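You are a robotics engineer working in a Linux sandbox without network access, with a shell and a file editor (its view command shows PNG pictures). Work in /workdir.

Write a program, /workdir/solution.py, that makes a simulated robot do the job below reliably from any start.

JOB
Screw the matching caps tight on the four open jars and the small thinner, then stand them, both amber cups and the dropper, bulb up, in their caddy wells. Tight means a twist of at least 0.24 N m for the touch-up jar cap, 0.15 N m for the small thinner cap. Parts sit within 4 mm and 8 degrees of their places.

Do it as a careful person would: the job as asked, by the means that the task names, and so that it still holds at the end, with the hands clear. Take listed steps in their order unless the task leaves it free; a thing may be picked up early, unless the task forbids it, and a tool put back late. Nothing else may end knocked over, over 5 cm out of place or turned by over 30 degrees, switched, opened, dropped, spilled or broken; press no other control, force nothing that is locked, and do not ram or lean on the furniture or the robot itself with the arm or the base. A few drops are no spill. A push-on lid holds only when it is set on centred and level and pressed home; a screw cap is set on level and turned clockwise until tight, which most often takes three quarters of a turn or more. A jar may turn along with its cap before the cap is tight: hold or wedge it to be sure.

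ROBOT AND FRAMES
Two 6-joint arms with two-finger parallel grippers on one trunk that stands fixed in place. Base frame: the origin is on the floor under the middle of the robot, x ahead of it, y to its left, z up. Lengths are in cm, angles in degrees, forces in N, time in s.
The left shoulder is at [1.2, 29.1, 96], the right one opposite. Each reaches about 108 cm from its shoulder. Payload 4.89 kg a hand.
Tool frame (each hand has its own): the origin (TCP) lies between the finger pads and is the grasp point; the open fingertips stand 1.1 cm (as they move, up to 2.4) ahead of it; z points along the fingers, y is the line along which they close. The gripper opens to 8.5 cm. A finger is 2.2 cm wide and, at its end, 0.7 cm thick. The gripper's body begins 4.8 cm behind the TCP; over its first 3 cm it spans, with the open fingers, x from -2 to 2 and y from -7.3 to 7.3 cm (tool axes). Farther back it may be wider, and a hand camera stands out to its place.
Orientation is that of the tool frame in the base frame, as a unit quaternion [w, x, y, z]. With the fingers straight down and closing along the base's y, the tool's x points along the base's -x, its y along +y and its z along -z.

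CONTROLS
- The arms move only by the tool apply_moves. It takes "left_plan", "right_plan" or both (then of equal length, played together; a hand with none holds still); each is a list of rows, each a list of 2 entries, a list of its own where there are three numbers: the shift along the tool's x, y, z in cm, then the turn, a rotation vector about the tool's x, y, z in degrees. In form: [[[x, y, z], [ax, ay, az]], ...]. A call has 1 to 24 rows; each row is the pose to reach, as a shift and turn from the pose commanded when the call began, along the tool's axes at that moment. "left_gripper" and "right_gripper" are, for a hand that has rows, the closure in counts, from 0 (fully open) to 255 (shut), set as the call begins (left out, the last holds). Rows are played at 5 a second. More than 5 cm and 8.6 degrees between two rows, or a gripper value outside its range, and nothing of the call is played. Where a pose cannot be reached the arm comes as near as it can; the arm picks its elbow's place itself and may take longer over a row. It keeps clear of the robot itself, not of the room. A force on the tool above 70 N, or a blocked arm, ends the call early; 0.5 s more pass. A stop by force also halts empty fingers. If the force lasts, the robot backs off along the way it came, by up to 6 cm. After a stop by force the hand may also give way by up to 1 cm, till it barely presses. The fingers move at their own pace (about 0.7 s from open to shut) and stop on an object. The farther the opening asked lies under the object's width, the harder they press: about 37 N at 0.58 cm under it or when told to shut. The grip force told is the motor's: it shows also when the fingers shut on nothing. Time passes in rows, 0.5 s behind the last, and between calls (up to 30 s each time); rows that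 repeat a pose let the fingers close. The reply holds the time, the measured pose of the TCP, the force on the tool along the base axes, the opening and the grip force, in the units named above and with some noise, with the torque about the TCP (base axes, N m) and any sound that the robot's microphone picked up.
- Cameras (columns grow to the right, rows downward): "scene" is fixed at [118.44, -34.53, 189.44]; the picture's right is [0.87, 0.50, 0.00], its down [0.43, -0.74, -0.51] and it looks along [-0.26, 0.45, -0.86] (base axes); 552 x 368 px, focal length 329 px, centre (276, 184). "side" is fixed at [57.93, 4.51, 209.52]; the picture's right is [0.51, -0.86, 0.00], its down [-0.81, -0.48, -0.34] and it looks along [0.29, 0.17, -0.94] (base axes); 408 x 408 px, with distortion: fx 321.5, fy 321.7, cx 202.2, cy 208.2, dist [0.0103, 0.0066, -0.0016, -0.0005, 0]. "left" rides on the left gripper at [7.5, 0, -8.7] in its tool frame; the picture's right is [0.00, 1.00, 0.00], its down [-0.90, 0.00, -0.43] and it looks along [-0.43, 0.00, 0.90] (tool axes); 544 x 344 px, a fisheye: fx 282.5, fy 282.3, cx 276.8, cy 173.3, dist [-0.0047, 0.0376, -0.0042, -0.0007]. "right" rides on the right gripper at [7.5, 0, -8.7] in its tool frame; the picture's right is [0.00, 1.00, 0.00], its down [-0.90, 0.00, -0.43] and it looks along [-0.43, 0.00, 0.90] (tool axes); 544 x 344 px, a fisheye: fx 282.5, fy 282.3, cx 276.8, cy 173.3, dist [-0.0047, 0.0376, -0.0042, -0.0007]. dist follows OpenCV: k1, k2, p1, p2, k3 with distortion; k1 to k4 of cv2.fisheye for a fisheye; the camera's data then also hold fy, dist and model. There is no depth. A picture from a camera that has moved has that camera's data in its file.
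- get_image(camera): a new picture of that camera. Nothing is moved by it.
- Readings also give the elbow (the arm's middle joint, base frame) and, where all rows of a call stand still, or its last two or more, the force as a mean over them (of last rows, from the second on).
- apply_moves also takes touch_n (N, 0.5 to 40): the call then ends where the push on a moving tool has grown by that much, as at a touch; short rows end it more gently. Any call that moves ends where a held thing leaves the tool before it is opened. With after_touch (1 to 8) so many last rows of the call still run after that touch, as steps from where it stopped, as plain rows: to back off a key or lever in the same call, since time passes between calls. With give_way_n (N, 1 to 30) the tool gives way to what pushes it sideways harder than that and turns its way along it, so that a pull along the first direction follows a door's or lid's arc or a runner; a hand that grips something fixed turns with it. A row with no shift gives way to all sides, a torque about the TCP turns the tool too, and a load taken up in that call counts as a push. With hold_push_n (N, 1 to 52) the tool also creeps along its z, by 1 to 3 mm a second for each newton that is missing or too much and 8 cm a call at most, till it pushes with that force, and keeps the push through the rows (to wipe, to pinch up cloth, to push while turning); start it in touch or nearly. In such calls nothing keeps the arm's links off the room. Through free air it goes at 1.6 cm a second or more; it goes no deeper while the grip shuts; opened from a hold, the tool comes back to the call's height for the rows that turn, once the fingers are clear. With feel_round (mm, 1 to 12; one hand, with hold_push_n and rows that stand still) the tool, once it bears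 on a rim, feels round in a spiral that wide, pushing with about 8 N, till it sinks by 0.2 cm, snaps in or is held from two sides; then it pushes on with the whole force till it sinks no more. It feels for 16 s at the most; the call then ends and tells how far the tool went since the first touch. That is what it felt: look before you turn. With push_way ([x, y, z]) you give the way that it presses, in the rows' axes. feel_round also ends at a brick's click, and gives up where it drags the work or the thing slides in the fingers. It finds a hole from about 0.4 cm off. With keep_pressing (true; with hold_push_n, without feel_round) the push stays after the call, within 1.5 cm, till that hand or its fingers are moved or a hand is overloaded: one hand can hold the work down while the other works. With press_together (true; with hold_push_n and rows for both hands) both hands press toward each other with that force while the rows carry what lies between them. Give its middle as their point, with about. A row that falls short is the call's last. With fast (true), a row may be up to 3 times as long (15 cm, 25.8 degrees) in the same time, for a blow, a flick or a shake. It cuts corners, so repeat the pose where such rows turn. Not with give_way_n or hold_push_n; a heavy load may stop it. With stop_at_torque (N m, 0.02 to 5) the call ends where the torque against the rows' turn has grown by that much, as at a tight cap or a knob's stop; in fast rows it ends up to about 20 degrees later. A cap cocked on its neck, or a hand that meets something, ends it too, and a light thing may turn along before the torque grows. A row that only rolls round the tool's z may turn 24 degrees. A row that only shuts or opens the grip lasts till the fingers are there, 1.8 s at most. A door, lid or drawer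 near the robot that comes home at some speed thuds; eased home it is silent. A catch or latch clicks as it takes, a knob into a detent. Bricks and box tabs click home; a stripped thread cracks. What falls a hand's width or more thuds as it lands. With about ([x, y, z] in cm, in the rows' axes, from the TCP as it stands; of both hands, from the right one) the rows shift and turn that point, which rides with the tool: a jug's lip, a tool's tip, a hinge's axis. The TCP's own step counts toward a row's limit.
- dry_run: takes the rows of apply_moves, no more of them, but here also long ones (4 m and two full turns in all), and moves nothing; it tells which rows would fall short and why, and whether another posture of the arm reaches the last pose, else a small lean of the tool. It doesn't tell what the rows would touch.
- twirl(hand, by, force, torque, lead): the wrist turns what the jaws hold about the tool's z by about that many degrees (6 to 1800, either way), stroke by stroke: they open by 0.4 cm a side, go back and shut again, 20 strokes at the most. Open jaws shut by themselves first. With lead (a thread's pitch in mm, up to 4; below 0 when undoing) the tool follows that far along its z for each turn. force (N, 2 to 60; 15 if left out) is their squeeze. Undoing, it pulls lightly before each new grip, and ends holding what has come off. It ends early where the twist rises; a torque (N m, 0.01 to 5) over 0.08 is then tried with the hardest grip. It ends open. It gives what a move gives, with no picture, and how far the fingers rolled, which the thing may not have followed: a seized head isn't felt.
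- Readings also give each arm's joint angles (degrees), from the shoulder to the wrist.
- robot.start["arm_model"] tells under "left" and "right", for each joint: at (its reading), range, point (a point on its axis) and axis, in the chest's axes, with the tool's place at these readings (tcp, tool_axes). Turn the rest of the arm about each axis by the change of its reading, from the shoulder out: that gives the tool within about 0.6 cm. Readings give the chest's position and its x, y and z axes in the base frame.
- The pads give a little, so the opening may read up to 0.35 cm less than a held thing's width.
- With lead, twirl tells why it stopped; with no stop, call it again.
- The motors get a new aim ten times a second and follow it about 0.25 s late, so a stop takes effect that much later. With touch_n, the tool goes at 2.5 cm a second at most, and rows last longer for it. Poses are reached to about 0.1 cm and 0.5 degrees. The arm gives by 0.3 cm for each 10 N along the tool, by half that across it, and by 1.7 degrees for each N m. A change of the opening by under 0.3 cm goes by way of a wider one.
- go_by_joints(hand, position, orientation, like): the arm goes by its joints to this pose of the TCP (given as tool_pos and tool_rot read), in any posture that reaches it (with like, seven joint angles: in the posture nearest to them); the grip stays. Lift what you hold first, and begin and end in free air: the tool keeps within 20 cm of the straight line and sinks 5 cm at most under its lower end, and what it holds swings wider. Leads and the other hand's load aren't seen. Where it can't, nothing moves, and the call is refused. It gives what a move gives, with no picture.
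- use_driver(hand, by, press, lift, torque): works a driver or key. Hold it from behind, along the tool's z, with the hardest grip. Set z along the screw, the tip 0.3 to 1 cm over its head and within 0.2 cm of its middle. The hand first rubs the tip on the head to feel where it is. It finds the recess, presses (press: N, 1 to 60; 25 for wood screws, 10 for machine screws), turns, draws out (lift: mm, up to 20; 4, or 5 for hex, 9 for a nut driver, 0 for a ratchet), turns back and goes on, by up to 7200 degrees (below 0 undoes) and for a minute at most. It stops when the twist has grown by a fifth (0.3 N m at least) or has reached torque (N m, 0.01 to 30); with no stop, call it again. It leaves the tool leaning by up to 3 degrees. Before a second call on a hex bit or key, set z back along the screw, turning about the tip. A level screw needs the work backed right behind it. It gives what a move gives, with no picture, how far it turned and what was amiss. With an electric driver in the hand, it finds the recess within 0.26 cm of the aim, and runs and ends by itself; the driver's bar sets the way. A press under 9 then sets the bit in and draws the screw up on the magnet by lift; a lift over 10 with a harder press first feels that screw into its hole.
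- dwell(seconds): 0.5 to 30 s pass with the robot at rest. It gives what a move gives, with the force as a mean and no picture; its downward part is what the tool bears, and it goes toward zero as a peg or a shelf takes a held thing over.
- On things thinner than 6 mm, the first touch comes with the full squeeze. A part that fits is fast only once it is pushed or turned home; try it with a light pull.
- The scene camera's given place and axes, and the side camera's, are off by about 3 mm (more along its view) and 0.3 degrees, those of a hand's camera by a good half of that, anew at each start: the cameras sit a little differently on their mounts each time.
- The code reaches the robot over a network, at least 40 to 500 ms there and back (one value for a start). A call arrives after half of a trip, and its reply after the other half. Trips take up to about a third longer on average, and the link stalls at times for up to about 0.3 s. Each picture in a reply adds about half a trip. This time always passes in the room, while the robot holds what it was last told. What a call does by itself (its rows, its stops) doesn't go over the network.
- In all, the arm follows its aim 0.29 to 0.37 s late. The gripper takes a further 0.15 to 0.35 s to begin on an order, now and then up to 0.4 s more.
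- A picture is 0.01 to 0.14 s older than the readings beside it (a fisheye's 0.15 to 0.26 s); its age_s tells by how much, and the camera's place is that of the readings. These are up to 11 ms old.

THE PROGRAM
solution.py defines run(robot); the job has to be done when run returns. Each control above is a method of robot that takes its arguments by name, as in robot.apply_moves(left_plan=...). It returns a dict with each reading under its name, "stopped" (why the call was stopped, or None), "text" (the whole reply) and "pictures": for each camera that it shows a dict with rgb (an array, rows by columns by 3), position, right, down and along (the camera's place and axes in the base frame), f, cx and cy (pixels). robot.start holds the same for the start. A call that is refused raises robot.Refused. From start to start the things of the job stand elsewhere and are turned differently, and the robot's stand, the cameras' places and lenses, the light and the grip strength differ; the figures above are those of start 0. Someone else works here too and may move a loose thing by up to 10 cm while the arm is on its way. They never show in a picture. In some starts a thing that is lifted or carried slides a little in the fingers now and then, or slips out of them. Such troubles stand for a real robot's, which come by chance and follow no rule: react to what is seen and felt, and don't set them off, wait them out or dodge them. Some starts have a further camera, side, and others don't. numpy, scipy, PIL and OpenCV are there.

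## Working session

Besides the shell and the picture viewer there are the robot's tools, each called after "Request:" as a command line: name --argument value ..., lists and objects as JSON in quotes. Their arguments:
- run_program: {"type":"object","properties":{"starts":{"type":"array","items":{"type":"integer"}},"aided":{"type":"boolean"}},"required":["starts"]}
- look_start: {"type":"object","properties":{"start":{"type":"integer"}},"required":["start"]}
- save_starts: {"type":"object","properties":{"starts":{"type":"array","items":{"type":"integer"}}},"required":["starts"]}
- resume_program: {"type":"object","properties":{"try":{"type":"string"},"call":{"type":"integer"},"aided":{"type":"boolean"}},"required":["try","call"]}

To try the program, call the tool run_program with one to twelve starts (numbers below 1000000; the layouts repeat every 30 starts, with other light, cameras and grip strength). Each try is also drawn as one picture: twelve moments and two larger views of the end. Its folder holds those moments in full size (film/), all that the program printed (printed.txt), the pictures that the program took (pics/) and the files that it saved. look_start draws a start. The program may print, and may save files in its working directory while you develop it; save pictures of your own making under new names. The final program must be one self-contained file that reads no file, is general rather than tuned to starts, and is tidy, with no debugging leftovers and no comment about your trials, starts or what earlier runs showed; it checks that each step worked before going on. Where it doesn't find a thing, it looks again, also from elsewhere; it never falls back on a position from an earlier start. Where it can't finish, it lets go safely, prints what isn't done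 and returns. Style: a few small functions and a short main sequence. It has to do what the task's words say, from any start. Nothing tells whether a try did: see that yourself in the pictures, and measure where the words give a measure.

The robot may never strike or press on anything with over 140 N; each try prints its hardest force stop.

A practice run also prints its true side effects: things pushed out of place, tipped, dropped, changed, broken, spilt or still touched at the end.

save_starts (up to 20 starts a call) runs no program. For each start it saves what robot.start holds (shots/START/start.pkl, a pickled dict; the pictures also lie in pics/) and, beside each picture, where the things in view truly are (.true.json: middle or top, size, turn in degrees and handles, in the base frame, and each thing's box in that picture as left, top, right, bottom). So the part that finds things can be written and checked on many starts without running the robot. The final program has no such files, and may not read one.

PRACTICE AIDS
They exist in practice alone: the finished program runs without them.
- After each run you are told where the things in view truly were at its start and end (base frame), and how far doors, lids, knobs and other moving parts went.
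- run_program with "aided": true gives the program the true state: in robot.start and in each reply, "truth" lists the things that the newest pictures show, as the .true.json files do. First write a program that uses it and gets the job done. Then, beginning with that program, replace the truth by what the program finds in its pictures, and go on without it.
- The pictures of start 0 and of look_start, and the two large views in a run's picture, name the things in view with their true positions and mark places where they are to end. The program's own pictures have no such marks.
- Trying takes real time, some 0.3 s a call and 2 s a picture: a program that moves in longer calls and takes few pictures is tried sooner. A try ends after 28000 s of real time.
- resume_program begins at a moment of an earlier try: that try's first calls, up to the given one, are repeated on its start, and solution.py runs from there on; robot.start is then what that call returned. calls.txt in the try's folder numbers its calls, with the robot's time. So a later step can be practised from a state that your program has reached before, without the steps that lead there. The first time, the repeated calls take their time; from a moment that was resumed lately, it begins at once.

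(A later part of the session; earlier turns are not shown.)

```bash
cd /workdir; cat src/50_plan.py src/60_look.py
```

```text
# ---------------------------------------------------------------- the table, and ways to grip what is on it

TILTS, UPRIGHT_DROPPER_TILTS = (0, 15, -15, 30, -30, 45, -45), (43, 52)
DETOUR = 4      # the cost of carrying a thing elsewhere first
Grip = namedtuple('Grip', 'cost arm tilt heading')
Errand = namedtuple('Errand', 'cost taker carrier spot')


class Bench:
    """The arms, and what is known of the table before them."""

    def __init__(self, robot):
        readings = dict(robot.start)
        self.robot, self.arms = robot, [Arm(robot, hand, readings) for hand in MIRROR]
        self.things = things_of_the_job()
        self.caddy = np.r_[WORK_AREA, 0.0]
        self.clutter = np.zeros((0, 3))     # points over places that are not bare table
        self.footholds = []                 # places where things have stood: there is table between them
        self.surveys = 0

    @property
    def table(self):
        return self.caddy[2] - CADDY_HEIGHT

    def other(self, arm):
        return self.arms[arm is self.arms[0]]

    def with_caps(self):
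        return self.things + [thing.cap for thing in self.things if thing.cap]

    def floor_of_well(self, thing):
        return well_at(self.caddy, thing.name) - WELL_DEPTH * UP

    def grips(self, tilts=TILTS):
        return [Grip(abs(tilt) / 30, arm, tilt, None) for arm in self.arms for tilt in tilts]

    def obstacles(self, but=None):
        """Points on the caddy and on the things of the job."""
        top = (grid((0, 0, 0), 1, 0.1) * [*CADDY_HALF, 0]).reshape(-1, 3)
        outlines = [thing.outline() for thing in self.with_caps() if thing is not but and thing.place is not None]
        return np.vstack([self.caddy[:3] + spun(top, self.caddy[3]), *outlines])

    def free_spots(self, thing):
        """Places on the table where the thing could stand, each with a cost for want of room; cheapest first."""
        spots = grid([*self.caddy[:2], self.table], 42, 1.5).reshape(-1, 3)
        spots = spots[Delaunay(np.array(self.footholds)[:, :2]).find_simplex(spots[:, :2]) >= 0]
        taken = cKDTree(np.vstack([self.obstacles(thing), self.clutter])[:, :2])
        footprint = np.unique(np.vstack([thing.outline() - thing.place, UP])[:, :2], axis=0)
        rooms = taken.query(spots[:, None, :2] + footprint)[0].min(1)
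        costs = np.maximum(0, 3 - rooms) + apart(spots, thing.place) / 100
        return [(costs[index], spots[index]) for index in costs.argsort() if rooms[index] > 1.2]


def awkwardness(bench, arm, poses, thing):
    """The cost of handling the thing in each pose: the higher, the less room there is; inf where it won't do."""
    costs, opening = np.full(len(poses), np.inf), opening_for(thing.cap.shape if thing.cap else thing.shape)
    within_reach = np.flatnonzero(reachable(arm.hand, poses) & reachable(arm.hand, shifted(poses, RISE)))
    obstacles = bench.obstacles(thing) if len(within_reach) else None
    for index in within_reach:
        room = clearance(poses[index], opening, obstacles)
        if room > 0.3:
            costs[index] = max(0, 1.5 - room) + 0.5 * max(0, 1 - clearance(poses[index], opening, bench.clutter))
    return costs


def bulb_pose(arm, dropper, place, tilt):
    """The pose that grips the bulb of the dropper, lying at this place, with the fingers slanting toward its tip."""
    heading = wrapped(dropper.pointing + 180 * (tilt < 0), neutral_heading(arm.hand, place))
    return pose_for(place, foot_in_hand(LYING_DROPPER, tilt), heading, tilt)


def regrips(bench, grips, thing, place, turning=False):
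    """Those grips that also work for the thing at this place, each at its best heading there, cheapest first.

    For turning a cap on, all headings have to work, and the first of a clockwise turn is given."""
    shape, options = thing.closure.shape if turning else thing.shape, []
    for cost, arm, tilt, _ in grips:
        neutral = neutral_heading(arm.hand, place)
        if thing.lying and not over_caddy(place, bench.caddy):
            poses = bulb_pose(arm, thing, place, tilt)[None]
        else:
            poses = pose_for(place, foot_in_hand(shape, tilt), neutral + HEADINGS, tilt)
        costs = awkwardness(bench, arm, poses, thing)
        best = -1 if turning else (costs + np.abs(poses[:, 3] - neutral) / 1000).argmin()
        options.append(Grip(cost + (costs.max() if turning else costs[best]), arm, tilt, poses[best, 3]))
    return sorted((grip for grip in options if grip.cost < np.inf), key=lambda grip: grip.cost)


def plan_errand(bench, grips, thing, turning=False):
    """The best of the grips for the thing. If none works where it stands, also where to carry it first, and how."""
    takers = regrips(bench, grips, thing, thing.place, turning)
    if takers:
        return Errand(takers[0].cost, takers[0], None, None)
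    best, carriers = Errand(np.inf, None, None, None), regrips(bench, bench.grips(), thing, thing.place)
    for crowding, spot in bench.free_spots(thing) if grips and carriers else ():
        if DETOUR + crowding + grips[0].cost + carriers[0].cost + 0.1 > best.cost:
            break
        takers = regrips(bench, grips, thing, spot, turning)
        bringers = takers and regrips(bench, carriers, thing, spot)
        if bringers:
            errand = Errand(DETOUR + crowding + takers[0].cost + bringers[0].cost, takers[0], bringers[0], spot)
            best = min(best, errand, key=lambda errand: errand.cost)
    return best


def tipped(grip, thing):
    """The grip on a thing as it stands in its well, from that on the table, or the other way round."""
    return grip._replace(tilt=grip.tilt - np.sign(grip.tilt) * (90 - DROPPER_SLOPE) * thing.lying)


def stowing_grips(bench, thing):
    """The grips with which the thing, taken from the table, can be put into its well."""
    grips = bench.grips(UPRIGHT_DROPPER_TILTS if thing.lying else TILTS)
    return [tipped(grip, thing) for grip in regrips(bench, grips, thing, bench.floor_of_well(thing))]


# ---------------------------------------------------------------- moving about and looking

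TALLEST = 11.8      # over the table, of all that stands in the work area
SURVEY_AIMS = np.array([(-9, -32), (9, -32), (9, -10), (-9, -10)])      # the right hand's, in the caddy's frame
CALIBRATION_LOOKS = ((0, 25), (70, 0), (150, -15))                      # heading from the neutral one, and tilt


def cross_over(bench, arm, goal, **options):
    """Goes to the goal, or to above it, at a height that is clear of everything."""
    height = bench.table + TALLEST + arm.hang
    way = [drawn_in(arm.hand, raised(pose, height)) for pose in (arm.pose, goal)]
    pace = BRISK if not arm.load else GENTLE if arm.load.cap else LADEN
    arm.move(*way[int(arm.pose[2] > height - 1):], pace=pace, **options)


def travel(bench, arm, goal, **options):
    """Crosses over, with the other arm out of the way."""
    other = bench.other(arm)
    if apart(other.pose, other.rest) > 3:
        cross_over(bench, other, other.rest)
    cross_over(bench, arm, goal, **options)


def look_at(bench, arm, target, heading, tilt=0, distance=24):
    """A view of the target, from the reachable pose nearest to this heading and tilt; past the load, if there is one."""
    headings, tilts = np.meshgrid(neutral_heading(arm.hand, target) + HEADINGS, np.arange(-45, 46, 5))
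    rays = np.array([(-0.2, -0.28, 0.94), (-0.2, 0.28, 0.94)] if arm.load else [(-0.22, 0, 0.975)])
    poses = np.array([pose_for(target, HAND_CAMERA + distance * ray, headings, tilts) for ray in rays])
    poses = raised(poses.reshape(-1, 5), bench.table + TALLEST + arm.hang)
    poses = poses[reachable(arm.hand, poses)]
    if not len(poses):
        raise Setback(f'the {arm.hand} hand gets no view')
    travel(bench, arm, poses[(np.abs(poses[:, 3:] - [heading, tilt]) @ [1, 6]).argmin()])
    return arm.view()


def look_around(bench, arm):
    """Views of the arm's half of the table and of the caddy; each survey takes them from somewhat elsewhere."""
    mirror, turn = MIRROR[arm.hand], (bench.caddy[3] + 90) % 180 - 90
    middle = bench.caddy[:3] + min(bench.surveys, 3) * direction(137.0 * bench.surveys)
    aims = [middle + spun([x, y * mirror, -CADDY_HEIGHT], turn) for x, y in SURVEY_AIMS]
    outward = neutral_heading(arm.hand, middle)
    return ([look_at(bench, arm, aim, turn, distance=34) for aim in aims]
            + [look_at(bench, arm, middle, outward + mirror * heading, tilt) for heading, tilt in CALIBRATION_LOOKS])


def glimpse_caddy(bench, views):
    """Takes the best likeness to the caddy in these views and the fixed cameras' as its rough pose."""
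    for camera in bench.robot.start['pictures'].keys() - MIRROR.keys():
        views = views + [View(bench.robot.get_image(camera=camera)['pictures'][camera])]
    score, caddy = max((spot_caddy(view, WORK_AREA, 36) for view in views), key=lambda match: match[0])
    if score > 0.4:
        bench.caddy = caddy


def find_caddy(bench, views):
    """Fits the caddy's exact pose, and with it the hand cameras' mounts, to views {hand: views} of its empty wells."""
    empty = [thing.name for thing in bench.things if not thing.stowed]
    caddy, mounts, agreeing = calibrate(views, bench.caddy, {arm.hand: arm.mount for arm in bench.arms}, empty)
    if agreeing < 6 * (len(empty) - 2):
        glimpse_caddy(bench, sum(views.values(), []))
        raise Setback('the caddy is not where it seemed to be')
    bench.caddy = caddy
    for arm in bench.arms:
        arm.mount = mounts[arm.hand]


def find_things(bench, views):
    """Finds the things on the table; those that are not there may be in their wells."""
    middle = np.r_[bench.caddy[:2], bench.table]
    places = grid(middle, 48, 0.2)
    standing = [thing for thing in bench.with_caps() if not thing.stowed and not thing.lying]
    found = sight_standing(views, standing, places, ~over_caddy(places, bench.caddy, 1)) if standing else {}
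    for thing in bench.with_caps():
        thing.place = found.get(thing)
        if thing.lying:
            thing.place, thing.pointing = sight_dropper(views, middle, 48, bench.caddy)
    for thing in bench.things:
        if thing.place is None and not thing.needs_tightening:
            thing.stowed = shows_at(views, thing, bench.floor_of_well(thing))
            thing.place = bench.floor_of_well(thing) if thing.stowed else None
    bench.footholds += [*found.values(), *(middle + spun([[-5, -9, 0], [-5, 9, 0], [5, 0, 0]], bench.caddy[3]))]


def find_clutter(bench, views):
    """Notes what else lies on the table. Nothing of it is touched."""
    places = grid([*bench.caddy[:2], bench.table], 48, 0.4)
    points = places[::2, ::2][sight_clutter(views, places)[::2, ::2]] + 2 * UP
    known = cKDTree(bench.obstacles()[:, :2]).query(points[:, :2])[0] < 2
    bench.clutter = points[~known]


def survey(bench):
    """Looks the table over with both hands and finds everything anew."""
    if not bench.surveys:
        glimpse_caddy(bench, [])
    try:
        views = {arm.hand: look_around(bench, arm) for arm in bench.arms}
    finally:
        bench.surveys += 1
    find_caddy(bench, views)
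    find_things(bench, sum(views.values(), []))
    find_clutter(bench, sum(views.values(), []))


def look_again(bench, grip, thing):
    """Takes the thing's exact place from a close look."""
    view = look_at(bench, grip.arm, thing.place + (0 if thing.lying else thing.shape.height / 2) * UP, grip.heading)
    if thing.lying:
        thing.place, thing.pointing = sight_dropper([view], thing.place, 4, bench.caddy)
    else:
        thing.place = confirm(view, thing, thing.place)
    if thing.place is None:
        raise Setback(f'the {thing.name} is not where it was')
```

```bash
cd /workdir; cat src/70_skills.py src/80_main.py; cat dev/hook.py; cat dev/exp_drop.py; cat dev/mkexp.sh dev/build.sh
```

```text
# ---------------------------------------------------------------- picking, placing and fitting

MOST_DABS = 20


def come_down(bench, arm, goal, **options):
    """Travels to above the goal and comes down to it. Returns how far above it something was touched; else 0."""
    travel(bench, arm, shifted(goal, RISE), **options)
    return arm.lower(goal)


def pick_up(bench, grip, thing):
    arm = grip.arm
    look_again(bench, grip, thing)
    if thing.lying:
        pose = bulb_pose(arm, thing, thing.place, grip.tilt)
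    else:
        pose = pose_for(thing.place, foot_in_hand(thing.shape, grip.tilt), grip.heading, grip.tilt)
    if come_down(bench, arm, pose, opening=opening_for(thing.shape)) > 0.5:
        raise Setback(f'the fingers met something on their way down to the {thing.name}')
    arm.settle(pose, 0.15)
    arm.stay(opening=CUP_SQUEEZE if thing.shape is CUP else SHUT)
    if not arm.holds(thing.shape.top_width):
        raise Setback(f'the fingers did not close on the {thing.name}')
    arm.take(thing, thing.place)


def set_down(bench, arm, pose):
    """Lowers the load till the table bears it, with the hand at about this pose, and lets go."""
    short = come_down(bench, arm, shifted(pose, -UP))
    if not 0.2 < short < 2.2:
        bench.clutter = np.vstack([bench.clutter, arm.point(arm.foot)])
        raise Setback(f'the {arm.load.name} did not come to rest on the table')
    arm.load.place = np.r_[arm.point(arm.foot)[:2], bench.table]
    arm.release()


def fetch(bench, grips, thing, turning=False):
    """Returns the best of the grips for the thing, after carrying it to where that works if need be."""
    cost, taker, carrier, spot = plan_errand(bench, grips, thing, turning)
    if cost == np.inf:
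        raise Setback(f'no hand gets at the {thing.name}')
    if carrier:
        pick_up(bench, regrips(bench, [carrier], thing, thing.place)[0], thing)
        set_down(bench, carrier.arm, pose_for(spot, carrier.arm.foot, carrier.heading, carrier.tilt))
    return taker


def dab(arm, pose, fit):
    """Hops over to the pose, where the load would just touch, and bears down. Returns how far it sinks."""
    hop, press = shifted(pose, 0.35 * UP), shifted(pose, -0.25 * UP)
    arm.follow([np.r_[arm.pose[:2], hop[2], arm.pose[3:]], hop, hop, press, press, press])
    for _ in range(5):
        if arm.read('contact_force')[2] < 0.5 * fit.push and pose[2] - arm.pose[2] < fit.depth + 0.6:
            arm.press_down(fit.push)
    return pose[2] - arm.pose[2]


def after_miss(belief, spots, arm, fit):
    """The belief in each spot as the right one, after a miss: it is not here, and it lies where the lever points."""
    foot, force = arm.point(arm.foot), arm.read('contact_force')
    moment = 100 * arm.read('moment') - np.cross(foot - arm.pose[:3], force)
    push, distance = max(force[2], 1), apart(spots, foot) + 1e-6
    misfit = apart(fit.lever * (spots - foot) / distance[..., None], np.cross(UP, moment) / push)
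    belief = belief * (0.05 + np.exp(-0.5 * (misfit / (0.5 + 2.5 / push)) ** 2))
    belief = belief * (1 - 0.8 * np.exp(-0.5 * (distance / fit.slack) ** 2))
    return cv2.GaussianBlur(belief / belief.max(), (0, 0), 1.5)


def home_in(bench, grip, mouth, twiddle=0):
    """Dabs the load onto the mouth, each time where it most likely goes in, till it does; sliding would drag the work.

    The hand turns by the twiddle between dabs."""
    arm, fit = grip.arm, FITS[grip.arm.load.shape]
    spots = grid(mouth, 0.9, 0.02)
    belief = np.exp(-0.5 * (apart(spots, mouth) / 0.2) ** 2)
    early = come_down(bench, arm, pose_for(mouth + 0.5 * UP, arm.foot, grip.heading, grip.tilt))
    if early > 1.0:
        raise Setback(f'the {arm.load.name} met something on its way down')
    sunk = -0.5 - early if early else 0
    for count in range(MOST_DABS):
        arm.foot = arm.foot + min(sunk, 0) * UP @ arm.axes     # an early touch: the load has slid down in the fingers
        aim = summit(cv2.GaussianBlur(belief, (0, 0), 5), spots)
        sunk = dab(arm, pose_for(aim, arm.foot, grip.heading - twiddle * count, grip.tilt), fit)
        if sunk > fit.depth + 0.6:
            break
        if sunk > fit.depth - 0.4:
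            return
        belief = after_miss(belief, spots, arm, fit)
    raise Setback(f'the {arm.load.name} did not go home')


# ---------------------------------------------------------------- the steps of the job

MEETING_POINT = np.array([66.0, -8.0, 96.0])    # where the left hand holds a vessel whose cap the right one turns


def put_cap_on(bench, vessel):
    """Seats the cap, turns it on as far as the wrist goes and lifts the vessel by it. Returns the arm that did."""
    cap = vessel.cap
    grips = [min(bench.grips([0]), key=lambda grip: 1.2 * plan_errand(bench, [grip], vessel, turning=True).cost
                 + plan_errand(bench, [grip], cap).cost)]
    turn = fetch(bench, grips, vessel, turning=True)
    pick_up(bench, fetch(bench, grips, cap), cap)
    look_again(bench, turn, vessel)
    home_in(bench, turn, vessel.place + vessel.shape.height * UP, twiddle=5)
    turn.arm.roll(min(turn.arm.roll_left, 300), hold_push_n=12)
    vessel.shape, vessel.tint, vessel.cap = vessel.closure.shape, cap.tint, None
    turn.arm.take(vessel, np.r_[turn.arm.point(turn.arm.foot)[:2], bench.table])
    return turn.arm


def hold_still(holder, vessel):
    holder.stay(opening=SHUT)
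    if not holder.holds(2 * vessel.shape.radius - 0.15):
        raise Setback(f'the other hand did not close on the {vessel.name}')


def turn_tight(arm, holder, vessel):
    """Turns the cap in long strokes while it runs freely, then in short steps. Returns the twist reached."""
    twist = 0.0
    for _ in range(30):
        if arm.roll_left < 12:
            holder.stay(opening=6.5)
            arm.roll(-300)
            hold_still(holder, vessel)
        if twist < 0.06:
            arm.roll(min(arm.roll_left - 6, 190), per_row=8, stop_at_torque=0.08)
        arm.roll(4 if twist < 0.6 * vessel.closure.twist else 2.5, per_row=2)
        twist = (arm.read('moment')[2] - holder.read('moment')[2]) / 2
        if twist > vessel.closure.twist:
            break
    return twist


def tighten(bench, arm, vessel):
    """Turns the cap tight in mid-air, while the other hand holds the vessel from the side."""
    holder, mirror = bench.other(arm), MIRROR[arm.hand]
    meeting, waist = MEETING_POINT * [1, mirror, 1], arm.foot - [0, 0, vessel.closure.hold_height]
    travel(bench, arm, pose_for(meeting, waist, neutral_heading(arm.hand, meeting) + 160, 0))
    hold = pose_for(arm.point(waist), [0, 0, 1.0], -50 * mirror, 80)
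    before = shifted(hold, -8 * tool_axes(hold)[:, 2])
    holder.move(before, pace=BRISK, opening=6.5)
    holder.move(hold)
    holder.settle(hold, 0.12)
    hold_still(holder, vessel)
    vessel.needs_tightening = turn_tight(arm, holder, vessel) < 1.25 * vessel.closure.least_twist
    holder.stay(opening=6.5)
    holder.move(before)
    if vessel.needs_tightening:
        raise Setback(f'the cap of the {vessel.name} did not come tight')


def close(bench, vessel):
    if vessel.cap:
        arm = put_cap_on(bench, vessel)
    else:
        grip = fetch(bench, bench.grips([0]), vessel)
        pick_up(bench, grip, vessel)
        arm = grip.arm
    tighten(bench, arm, vessel)
    set_down(bench, arm, arm.origin)


def stow(bench, thing):
    floor = bench.floor_of_well(thing)
    start = fetch(bench, stowing_grips(bench, thing), thing)
    end = regrips(bench, [tipped(start, thing)], thing, floor)[0]
    pick_up(bench, start, thing)
    if thing.lying:     # from now on its tip counts as its foot
        to_tip = BULB_TO_TIP * direction(thing.pointing) + (0.7 - BULB_TO_TIP * np.radians(DROPPER_SLOPE)) * UP
        end.arm.foot += to_tip @ tool_axes(end.arm.origin) * [1, 0, 1]
    view = look_at(bench, end.arm, floor + WELL_DEPTH * UP, end.heading)
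    mouth = sight_wells(view, bench.caddy, [thing.name], 0.8).get(thing.name)
    if mouth is None:
        raise Setback(f'the well for the {thing.name} is not where it was')
    home_in(bench, end, mouth)
    thing.place, thing.stowed = floor, True
    end.arm.release()
    if not shows_at([look_at(bench, end.arm, floor + thing.shape.height * UP, end.heading)], thing, floor):
        raise Setback(f'the {thing.name} does not show in its well')


def free_hands(bench):
    """Backs the empty hands away from whatever they were at, and sets down what is still held."""
    for arm in sorted(bench.arms, key=lambda arm: arm.load is not None):
        if arm.load:
            put_back(bench, arm)
        elif arm.pose[2] < bench.table + TALLEST or arm.pose[4] > 60:
            arm.stay(opening=arm.opening + 1.4)
            arm.move(drawn_in(arm.hand, shifted(arm.pose, -8 * arm.axes[:, 2])))


def put_back(bench, arm):
    """Sets the load down where it was taken, or on a free spot if that has proved blocked."""
    pose, thing = arm.origin, arm.load
    foot = pose[:3] + tool_axes(pose) @ arm.foot
    if apart(bench.clutter, foot).min(initial=9) < 1:
        thing.place = foot
        for _, spot in bench.free_spots(thing):
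            grips = regrips(bench, [Grip(0, arm, pose[4], None)], thing, spot)
            if grips:
                pose = pose_for(spot, arm.foot, grips[0].heading, pose[4])
                break
    arm.rise()
    set_down(bench, arm, pose)


# ---------------------------------------------------------------- the job

MOST_SETBACKS, MOST_ROUNDS = 4, 16


def to_do(bench):
    """The things that are not yet in their wells and are still worth another try."""
    return [thing for thing in bench.things if not thing.stowed and thing.setbacks < MOST_SETBACKS]


def attempt(step, bench, thing):
    try:
        step(bench, thing)
    except Setback:
        thing.setbacks += 1
        raise


def require_seen(bench, thing):
    for part in filter(None, (thing, thing.cap)):
        if part.place is None:
            raise Setback(f'the {part.name} is not to be seen')


def work(bench):
    """All caps first, starting with those that lie nearest to their vessels; then the caddy."""
    for thing in to_do(bench):
        attempt(require_seen, bench, thing)
    vessels = [thing for thing in to_do(bench) if thing.needs_tightening]
    for vessel in sorted(vessels, key=lambda vessel: apart(vessel.place, (vessel.cap or vessel).place)):
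        attempt(close, bench, vessel)
    while to_do(bench):
        ready = (thing for thing in to_do(bench) if plan_errand(bench, stowing_grips(bench, thing), thing).taker)
        attempt(stow, bench, next(ready, to_do(bench)[0]))


def wind_up(bench):
    try:
        free_hands(bench)
        for arm in bench.arms:
            cross_over(bench, arm, arm.rest)
    except Setback as setback:
        print(f'Setback: {setback}.')
    for thing in bench.things:
        if not thing.stowed:
            print(f'Not done: the {thing.name} is not {"closed tight, nor " * thing.needs_tightening}in its well.')


def run(robot):
    """Looks and works in rounds, till a look shows everything in its well."""
    bench = Bench(robot)
    for _ in range(MOST_ROUNDS):
        try:
            free_hands(bench)
            survey(bench)
            if not to_do(bench):
                break
            work(bench)
        except Setback as setback:
            print(f'Setback: {setback}.')
    wind_up(bench)


# ---- development logging
import sys, pickle, time, traceback
np.set_printoptions(suppress=True, linewidth=250, precision=2)
_N=[0]; _SEEN={}; _B=[None]
def _short(n): return n.replace('touch-up ','').replace('small thinner','thi').replace('amber measuring ','').replace('paint ','')
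def _log(arm,tag):
    r=arm.readings; h=arm.hand; p=arm.pose
    extra=[l[:160] for l in r['text'].split('\n') if l and not l.startswith(('clock','left_','right_','chest','stopped','left joints allow','right joints allow'))]
    T=[(_short(t['name']),t['centre'],t.get('yaw'),t.get('tilt')) for t in r.get('truth') or [] if apart(t['centre'],p)<6 and 'caddy' not in t['name']]
    rel=''
    if arm.load and r.get('truth'):
        c=[np.array(t['centre']) for t in r['truth'] if 'caddy' not in t['name']]
        if c:
            c=min(c,key=lambda c:np.linalg.norm(c-p[:3])); rel=f'rel{((c-p[:3])@arm.axes).round(1)}'
    print(f"t{r['clock']} {h[0]} {tag} p{p} F{r[h+'_contact_force']} M{r[h+'_moment']} w{arm.opening} g{r[h+'_grasp_force']}",rel,(r['stopped'] or '')[:130],extra or '',str(T).replace("'",'').replace(',',''))
_play=Arm.play
def _logged_play(self,rows,opening=None,**o):
    try: return _play(self,rows,opening,**o)
    finally: _log(self,' '.join(f'{k}={v}' for k,v in o.items() if k not in('push_way',) and v)+(f' open={opening:.1f}' if opening is not None else '')+f' n{len(rows)}')
Arm.play=_logged_play
def _view(self):
    r=self.robot.get_image(camera=self.hand); _N[0]+=1; who=[f.name for f in traceback.extract_stack()]
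    tag=next((w for w in ('look_around','look_again','stow') if w in who),'x')
    b=_B[0]
    pickle.dump({'pic':r['pictures'][self.hand],'cam':self.hand,'truth':r.get('truth'),'pose':self.pose,'axes':self.axes,'mount':self.mount,'caddy':b.caddy,'load':self.load and self.load.name,'foot':self.foot,
                 'things':[(t.name,t.place,t.stowed,t.cap is not None) for t in b.with_caps()]},open(f'shot_{_N[0]:03d}_{tag}.pkl','wb'))
    print('SHOT',_N[0],tag); _SEEN['truth']=r.get('truth')
    return View(r['pictures'][self.hand],self.mount)
Arm.view=_view
def _err(place):
    T=_SEEN.get('truth')
    if place is None or not T: return None
    t=min(T,key=lambda t:apart(t['centre'],place)); return _short(t['name']),(place[:2]-t['centre'][:2]).round(2)
def _wrap(name,after=None,before=None):
    f=globals()[name]
    def g(*a,**k):
        if before: print('>>',name,before(*a,**k))
        t0=time.process_time(); out=f(*a,**k)
        if after: print('<<',name,after(out,*a,**k),f'cpu{time.process_time()-t0:.1f}')
        return out
    globals()[name]=g
_g=lambda g:g and f'{g.arm.hand} tilt {g.tilt:.0f} head {g.heading:.0f} cost {g.cost:.1f}'
_wrap('close',before=lambda b,t:t.name); _wrap('stow',before=lambda b,t:t.name); _wrap('tighten',before=lambda b,a,t:t.name)
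_wrap('pick_up',before=lambda b,g,t:(t.name,_g(g))); _wrap('set_down',before=lambda b,a,p:(a.load.name,p))
_wrap('home_in',before=lambda b,g,m,**k:(g.arm.load.name,_g(g),m,g.arm.foot),after=lambda *a,**k:'home')
_wrap('dab',after=lambda o,a,p,f:f'sunk {o:.2f} at {a.point(a.foot)} lever {np.cross(UP,100*a.read("moment")-np.cross(a.axes@a.foot,a.read("contact_force")))[:2]/max(a.read("contact_force")[2],1)}')
_wrap('turn_tight',after=lambda o,*a:o)
_wrap('confirm',after=lambda o,v,t,p,*a:(t.name,p,o,_err(o),round(pinpoint(v,p,t.shape.arcs,2.0)[1]/t.shape.usual_score,2),round(tint_misfit([v],t,p if o is None else o),2)))
_wrap('sight_dropper',after=lambda o,*a:o)
def _sa(v,t,p):
    if t.shape is DROPPER: return round(min(tint_misfit(v,t,q) for q in grid(p,.6,.3).reshape(-1,3)),2)
    P=grid(p,.8,.1); s=likeness(v,P,[t.shape])[t.shape]; return round(float(s.max()),2),round(tint_misfit(v,t,summit(s,P)),2),(summit(s,P)-p)[:2]
_wrap('shows_at',after=lambda o,v,t,p:(t.name,bool(o),_sa(v,t,p)))
_wrap('calibrate',after=lambda o,v,r,m,n:(r,o))
_wrap('glimpse_caddy',after=lambda o,b,v:b.caddy)
_wrap('survey',after=lambda o,b:[(t.name,None if t.place is None else t.place[:2],t.stowed) for t in b.with_caps()])
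_init=Bench.__init__
def _binit(self,robot): _init(self,robot); _B[0]=self
Bench.__init__=_binit
_run=run
def run(robot):
    out=sys.stdout; sys.stdout=open('log.txt','w',buffering=1); pickle.dump(robot.start,open('start.pkl','wb'))
    try: _run(robot)
    except Exception: print('CRASH',traceback.format_exc())
    finally:
        sys.stdout=out; L=open('log.txt').read().split('\n')
        for l in L:
            if l.startswith(('Setback','Not done','CRASH')): print(l[:150])
        print('clock',_B[0].arms[0].readings['clock'],'surveys',_B[0].surveys,'dabs',sum(l.startswith('<< dab') for l in L),'twists',[l.split()[2][:4] for l in L if l.startswith('<< turn_tight')])


np.set_printoptions(suppress=True, linewidth=250, precision=2)
def run(robot):
    rd=dict(robot.start); arm=[a for a in (Arm(robot,h,rd) for h in MIRROR) if a.read('grasp_force')>5][0]
    rng=np.random.default_rng(1)
    def tr(n):
        return [t for t in rd['truth'] if n in t['name']][0]
    def well():
        c=tr('caddy'); return well_at(np.r_[c['centre'][:2],76.4,c['yaw']+90],'dropper')
    arm.stay(); P0=arm.pose; c0=np.array(tr('dropper')['centre']); h=direction(P0[3]); W=np.r_[c0[:2],76.4]; W[:2]=WXY; cad0=np.array(tr('caddy')['centre'])
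    def pivot(deg,point,shift):
        p=arm.pose; return pose_for(point+shift,(point-p[:3])@tool_axes(p),p[3],p[4]+deg)
    res={}
    for k in range(N):
        v=VAR[k%len(VAR)]; lift,deg,sh=v
        w=W+(np.array(tr('caddy')['centre'])-cad0)*[1,1,0]
        if lift is not None:
            # a positive tilt change swings the bulb toward -heading
            arm.move(pivot(deg,w-1.85*UP,-np.sign(deg)*sh*h+lift*UP))
        held=tr('dropper')['tilt']; F=arm.read('contact_force')
        arm.stay(4,opening=1.6); arm.stay(8,opening=2.7)
        w=W+(np.array(tr('caddy')['centre'])-cad0)*[1,1,0]
        t=tr('dropper'); off=np.array(t['centre'])-w; off[2]=0
        res.setdefault(v,[]).append(f"{held}>{t['tilt']}({off@h:+.2f},{off@direction(P0[3]+90):+.2f})")
        u=off/max(np.linalg.norm(off),1e-3); bulb=off+3.9*np.sin(np.radians(t['tilt']))*u
        arm.move(shifted(P0,(w-np.r_[c0[:2],76.4])+(bulb@h)*h+0.1*UP)); arm.stay(opening=SHUT); arm.move(shifted(arm.pose,2.4*UP))
        for i in range(3):
            t=tr('dropper')
            if t['tilt']<1: break
            s=np.sign(bulb@h) if i==0 else s*(1 if t['tilt']<last else -1)
            last=t['tilt']; arm.move(pivot(s*t['tilt'],np.array(t['centre']),0*UP))
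        for i in range(6):
            arm.move(shifted(arm.pose,(w-tr('dropper')['centre'])*[1,1,0]+np.r_[rng.normal(0,.05,2),0]+(82.1-tr('dropper')['centre'][2])*UP))
            for j in range(6):
                arm.press_down(4)
                if arm.read('contact_force')[2]>2: break
            if tr('dropper')['centre'][2]<80.1: break
        else: print('lost'); break
    for v,r in res.items(): print(v,' '.join(r))
    print(tr('caddy'),cad0)
#!/bin/bash
# mkexp.sh file 'extra python'
cd /workdir; cat src/*.py $1 > solution.py; echo "$2" >> solution.py; python3 -m py_compile solution.py; rm -rf __pycache__
#!/bin/bash
cd /workdir; cat src/*.py > solution.py; [ "$1" = dev ] && cat dev/hook.py >> solution.py; python3 -m py_compile solution.py && wc -l solution.py; rm -rf __pycache__
```

```bash
cd /workdir; tail -5 solution.py; ls runs | tail -30; grep -n "dropper" runs/013_start6/log.txt | tail -20 | cut -c1-260
```

```text
            if tr('dropper')['centre'][2]<80.1: break
        else: print('lost'); break
    for v,r in res.items(): print(v,' '.join(r))
    print(tr('caddy'),cad0)
WXY=(86.57,4.45); N=32; VAR=[(0.15,2.5,0.15),(0.15,0.01,0.0),(0.15,-2.5,0.15),(0.15,2,0.3)]
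009_start5
009_start7
009_start8
010_start11
010_start14
010_start2
010_start5
010_start8
011_start11
011_start14
011_start2
011_start5
012_start0
012_start1
012_start13
012_start3
012_start4
012_start9
013_start10
013_start11
013_start12
013_start14
013_start15
013_start16
013_start17
013_start2
013_start5
013_start6
013_start7
013_start8
546:t831.5 l touch_n=4 n2 p[81.44  5.64 89.41 -1.6  -0.11] F[-0.1, 0.4, -1.1] M[0.0, 0.03, 0.01] w3.3 g37.7 rel[ 0.1 -0.   2.2]   [(jar [81.2 5.6 85.3] -67.0 0) (cup [86.5 8.7 76.5] 99.0 0) (dropper [86.9 4.4 79.9] 7.0 5) (jar cap [81.3 5.6 87.2] -36.0 0)]
547:t833.9 l touch_n=4 n5 p[81.54  5.4  85.17 -1.6  -0.11] F[-0.4, 0.6, -0.7] M[0.0, -0.01, -0.05] w3.3 g37.9 rel[ 0.1 -0.   2.2]   [(jar [81.4 5.4 81.1] -67.0 0) (cup [86.5 8.7 76.5] 99.0 0) (dropper [86.9 4.4 79.9] 7.0 5) (jar cap [81.4 5.4 83.0] -36.0 0)]
548:t835.8 l touch_n=4 n6 p[81.41  5.64 83.47 -1.6  -0.11] F[-0.3, -0.3, -0.5] M[0.02, 0.0, 0.02] w3.3 g37.6 rel[ 0.2 -0.   2.2]   [(jar [81.2 5.6 79.4] -67.0 0) (cup [86.5 8.7 76.5] 99.0 0) (dropper [86.9 4.4 79.9] 7.0 5) (jar cap [81.2 5.6 81.3] -36.0 0)]
549:t837.7 l  n6 p[81.47  5.54 82.6  -1.03  0.34] F[0.1, -0.3, -0.7] M[-0.02, -0.02, 0.03] w3.3 g37.9 rel[ 0.2 -0.1  2.2]   [(jar [81.3 5.6 78.5] -67.0 0) (cup [86.5 8.7 76.5] 99.0 0) (dropper [86.9 4.4 79.9] 7.0 5) (jar cap [81.3 5.5 80.4] -36.0 0)]
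550:t839.3 l hold_push_n=8 n4 p[81.46  5.58 81.26 -1.03  0.34] F[-0.3, -0.2, -0.6] M[-0.01, -0.01, -0.01] w3.3 g37.6 rel[0.2 0.  2.2]   [(jar [81.3 5.6 77.2] -67.0 0) (cup [86.5 8.7 76.5] 99.0 0) (dropper [86.9 4.4 79.9] 7.0 5) (jar cap [81.3 5.6 79.1] -36.0 0
551:t840.8 l hold_push_n=8 n4 p[81.48  5.54 81.1  -1.03  0.34] F[-1.3, 0.5, 7.8] M[0.03, 0.13, -0.01] w3.3 g37.8 rel[0.2 0.  2.2]   [(jar [81.3 5.6 77.0] -67.0 0) (cup [86.5 8.7 76.5] 99.0 0) (dropper [87.0 4.4 79.9] 7.0 5) (jar cap [81.3 5.6 78.9] -36.0 0)]
554:t842.9 l  open=3.6 n4 p[81.48  5.54 81.12 -1.15  0.34] F[-0.5, -0.8, 0.2] M[0.02, 0.01, 0.02] w3.62 g0.1    [(jar [81.3 5.6 77.0] -67.0 0) (cup [86.5 8.7 76.5] 99.0 0) (dropper [87.0 4.4 79.9] 7.0 5) (jar cap [81.3 5.6 79.0] -36.0 0)]
555:t844.3 l  open=4.8 n1 p[81.48  5.54 81.12 -1.15  0.34] F[0.4, -0.1, 0.3] M[0.03, 0.0, 0.0] w4.77 g0.1    [(jar [81.3 5.6 77.0] -67.0 0) (cup [86.5 8.7 76.5] 99.0 0) (dropper [87.0 4.4 79.9] 7.0 5) (jar cap [81.3 5.6 79.0] -36.0 0)]
556:t845.6 l  n3 p[81.5   5.49 86.63 -1.15  0.58] F[-0.7, 0.2, -0.1] M[-0.01, 0.0, 0.02] w4.77 g0.0    [(jar [81.3 5.6 77.0] -67.0 0) (cup [86.5 8.7 76.5] 99.0 0) (dropper [87.0 4.4 79.9] 7.0 5) (jar cap [81.3 5.6 79.0] -36.0 0)]
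557:t847.3 l fast=True n5 p[83.66  5.51 94.61 -1.49 -0.23] F[-0.5, 0.6, -0.5] M[-0.03, 0.0, 0.01] w4.77 g0.0    [(jar [81.3 5.6 77.0] -67.0 0) (cup [86.5 8.7 76.5] 99.0 0) (dropper [87.0 4.4 79.9] 7.0 5) (jar cap [81.3 5.6 79.0] -36.0 0)]
562:t850.1 l fast=True n8 p[85.32  1.   91.57 99.65 -0.15] F[-0.3, -0.6, -0.4] M[0.02, -0.01, 0.02] w4.77 g0.0    [(jar [85.9 -1.3 76.4] 35.0 0) (dropper [87.0 4.4 79.9] 7.0 5) (jar cap [85.9 -1.3 78.3] 100.0 0)]
565:t852.2 l fast=True open=4.8 n6 p[85.98 -1.29 88.55 40.23 15.05] F[-0.5, -0.2, 0.0] M[-0.02, 0.03, -0.02] w4.77 g0.0    [(jar [85.9 -1.3 76.4] 35.0 0) (dropper [87.0 4.4 79.9] 7.0 5) (jar cap [85.9 -1.3 78.3] 100.0 0)]
566:t853.7 l touch_n=4 n1 p[85.84 -1.48 86.79 40.23 15.05] F[-0.4, -0.6, -1.0] M[-0.01, 0.01, 0.01] w4.77 g0.1    [(jar [85.9 -1.3 76.4] 35.0 0) (dropper [87.0 4.4 79.9] 7.0 5) (jar cap [85.9 -1.3 78.3] 100.0 0)]
567:t856.1 l touch_n=4 n5 p[85.9  -1.41 82.38 39.76 15.16] F[-0.3, 0.8, -0.9] M[0.03, 0.0, 0.01] w4.77 g0.1    [(jar [85.9 -1.3 76.4] 35.0 0) (dropper [87.0 4.4 79.9] 7.0 5) (jar cap [85.9 -1.3 78.3] 100.0 0)]
570:t860.9 l  n3 p[85.71 -1.39 86.88 40.24 14.94] F[-0.5, 0.3, -0.5] M[-0.02, 0.02, 0.01] w3.3 g38.0 rel[0.4 0.  2.4]   [(jar [85.9 -1.2 82.6] 35.0 0) (dropper [87.0 4.4 79.9] 7.0 5) (jar cap [85.9 -1.2 84.5] 100.0 0)]
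687:t1005.0 l fast=True n7 p[ 83.96   8.91  91.56 -87.41   0.24] F[-0.4, -0.5, -0.6] M[0.0, 0.0, -0.01] w4.43 g0.1    [(jar [81.5 10.4 77.0] 117.0 0) (jar [81.3 5.6 77.0] -67.0 0) (cup [86.7 14.1 76.5] 84.0 0) (cup [86.5 8.7 76.5] 99.0 0) (dropper [87.0 4.4 79
696:t1016.2 r fast=True n5 p[86.44  0.66 98.33  3.5  15.07] F[0.4, -0.1, -0.9] M[0.0, -0.01, 0.02] w5.73 g0.0    [(dropper [87.0 4.4 79.9] 7.0 6)]
702:t1021.6 r fast=True n6 p[84.06  9.3  91.37 85.97 15.05] F[-0.5, 0.0, 0.0] M[-0.04, -0.02, -0.01] w5.73 g0.0    [(jar [81.5 10.4 77.0] 117.0 0) (jar [81.3 5.6 77.0] -67.0 0) (cup [86.7 14.1 76.5] 84.0 0) (cup [86.5 8.7 76.5] 99.0 0) (dropper [87.0 4.4 79.9]
709:<< shows_at ('dropper', True, np.float64(0.03)) cpu0.0
715:<< survey [('first cup', array([86.6,  8.7]), np.True_), ('second cup', array([86.6 , 14.11]), np.True_), ('dropper', array([86.59,  4.49]), np.True_), ('blue jar', array([81.39,  5.7 ]), np.True_), ('red jar', array([81.39, 10.52]), np.True_), ('silver ja
```

Request:
resume_program --try "013_start6" --call 421 --aided true

```text
start 6: the program ran to its end; ended at 1369 s after 420 calls; force stops 0; side effects: cp dropper is still touched; picture: runs/014_start6/film.png
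truly, at the start (base frame, cm): paint caddy middle [83.8, 13.0, 75.2], turned -90.0 degrees; touch-up jar middle [92.6, 28.6, 76.4], turned 149.0 degrees; touch-up jar middle [73.2, 43.7, 76.4], turned -112.0 degrees; touch-up jar middle [85.8, -1.3, 76.4], turned -124.0 degrees; touch-up jar middle [73.2, 26.9, 76.4], turned 149.0 degrees; small thinner bottle middle [80.9, 40.4, 78.8], turned 0.0 degrees; amber measuring cup middle [81.2, -16.0, 75.9], turned -100.0 degrees; amber measuring cup middle [89.6, -17.9, 75.9], turned 91.0 degrees; paint dropper middle [73.5, 13.2, 74.5], turned -5.0 degrees; touch-up jar cap middle [96.5, 6.6, 74.8], turned 116.0 degrees; touch-up jar cap middle [77.3, -2.2, 74.8], turned 48.0 degrees; touch-up jar cap middle [73.1, -12.1, 74.8], turned -117.0 degrees; touch-up jar cap middle [85.8, -8.6, 74.8], turned 43.0 degrees; small thinner cap middle [93.2, 14.9, 74.8], turned 97.0 degrees
truly, at the end (base frame, cm): paint caddy middle [83.4, 13.1, 75.2], turned -92.0 degrees; touch-up jar middle [92.8, 28.6, 76.4], turned -61.0 degrees; touch-up jar middle [80.9, 29.3, 76.4], turned 18.0 degrees; touch-up jar middle [85.9, -1.3, 76.4], turned 35.0 degrees; touch-up jar middle [73.3, 26.9, 76.4], turned -67.0 degrees; small thinner bottle middle [80.7, 40.3, 78.8], turned 143.0 degrees; amber measuring cup middle [86.4, 14.3, 76.5], turned 83.0 degrees; amber measuring cup middle [86.1, 8.9, 76.5], turned 99.0 degrees; paint dropper middle [86.0, 4.6, 79.9], turned 7.0 degrees; touch-up jar cap middle [92.8, 28.6, 78.3], turned -5.0 degrees; touch-up jar cap middle [80.9, 29.3, 78.4], turned -33.0 degrees; touch-up jar cap middle [85.9, -1.3, 78.3], turned 100.0 degrees; touch-up jar cap middle [73.3, 26.9, 78.4], turned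 -36.0 degrees; small thinner cap middle [80.7, 40.3, 83.1], turned 70.0 degrees; left model wing middle [98.2, -7.0, 74.7], turned -90.0 degrees; art brush middle [99.0, 22.0, 74.5], turned -82.0 degrees
truly, parts that move: kitchen scale tare button slides from 0 (shut) to 2 (open) mm: -0 at the start, -0 to -0 on the way, -0 at the end
(0.15, 2.5, 0.15) 2>2(-0.18,-0.00) 3>4(-0.27,-0.03) 3>3(-0.37,-0.06) 2>3(-0.37,-0.06) 2>2(-0.37,-0.06) 3>3(-0.37,-0.06) 3>4(-0.37,-0.06) 3>3(-0.37,-0.06)
(0.15, 0.01, 0.0) 1>0(+0.01,+0.06) 1>1(-0.08,+0.03) 1>1(-0.08,+0.03) 1>3(-0.23,+0.19) 1>1(-0.08,+0.03) 0>0(-0.08,+0.03) 0>0(-0.08,+0.03) 1>0(-0.08,+0.03)
(0.15, -2.5, 0.15) 4>5(+0.36,-0.05) 3>3(+0.21,+0.11) 4>4(+0.14,-0.01) 4>4(+0.17,-0.11) 4>4(+0.26,-0.08) 4>3(+0.14,-0.01) 3>3(+0.07,-0.14) 4>4(+0.20,-0.20)
(0.15, 2, 0.3) 3>3(-0.27,-0.03) 3>4(-0.40,+0.04) 3>3(-0.27,-0.03) 3>3(-0.40,+0.04) 3>4(-0.40,+0.04) 3>3(-0.40,+0.04) 2>2(-0.30,+0.07) 3>3(-0.46,-0.09)
{'name': 'paint caddy', 'centre': [83.4, 13.1, 75.2], 'size': [20.4, 11.6, 2.4], 'yaw': -92.0, 'tilt': 0, 'foot_top_z': [74.0, 76.4]} [83.8 12.9 75.2]
```

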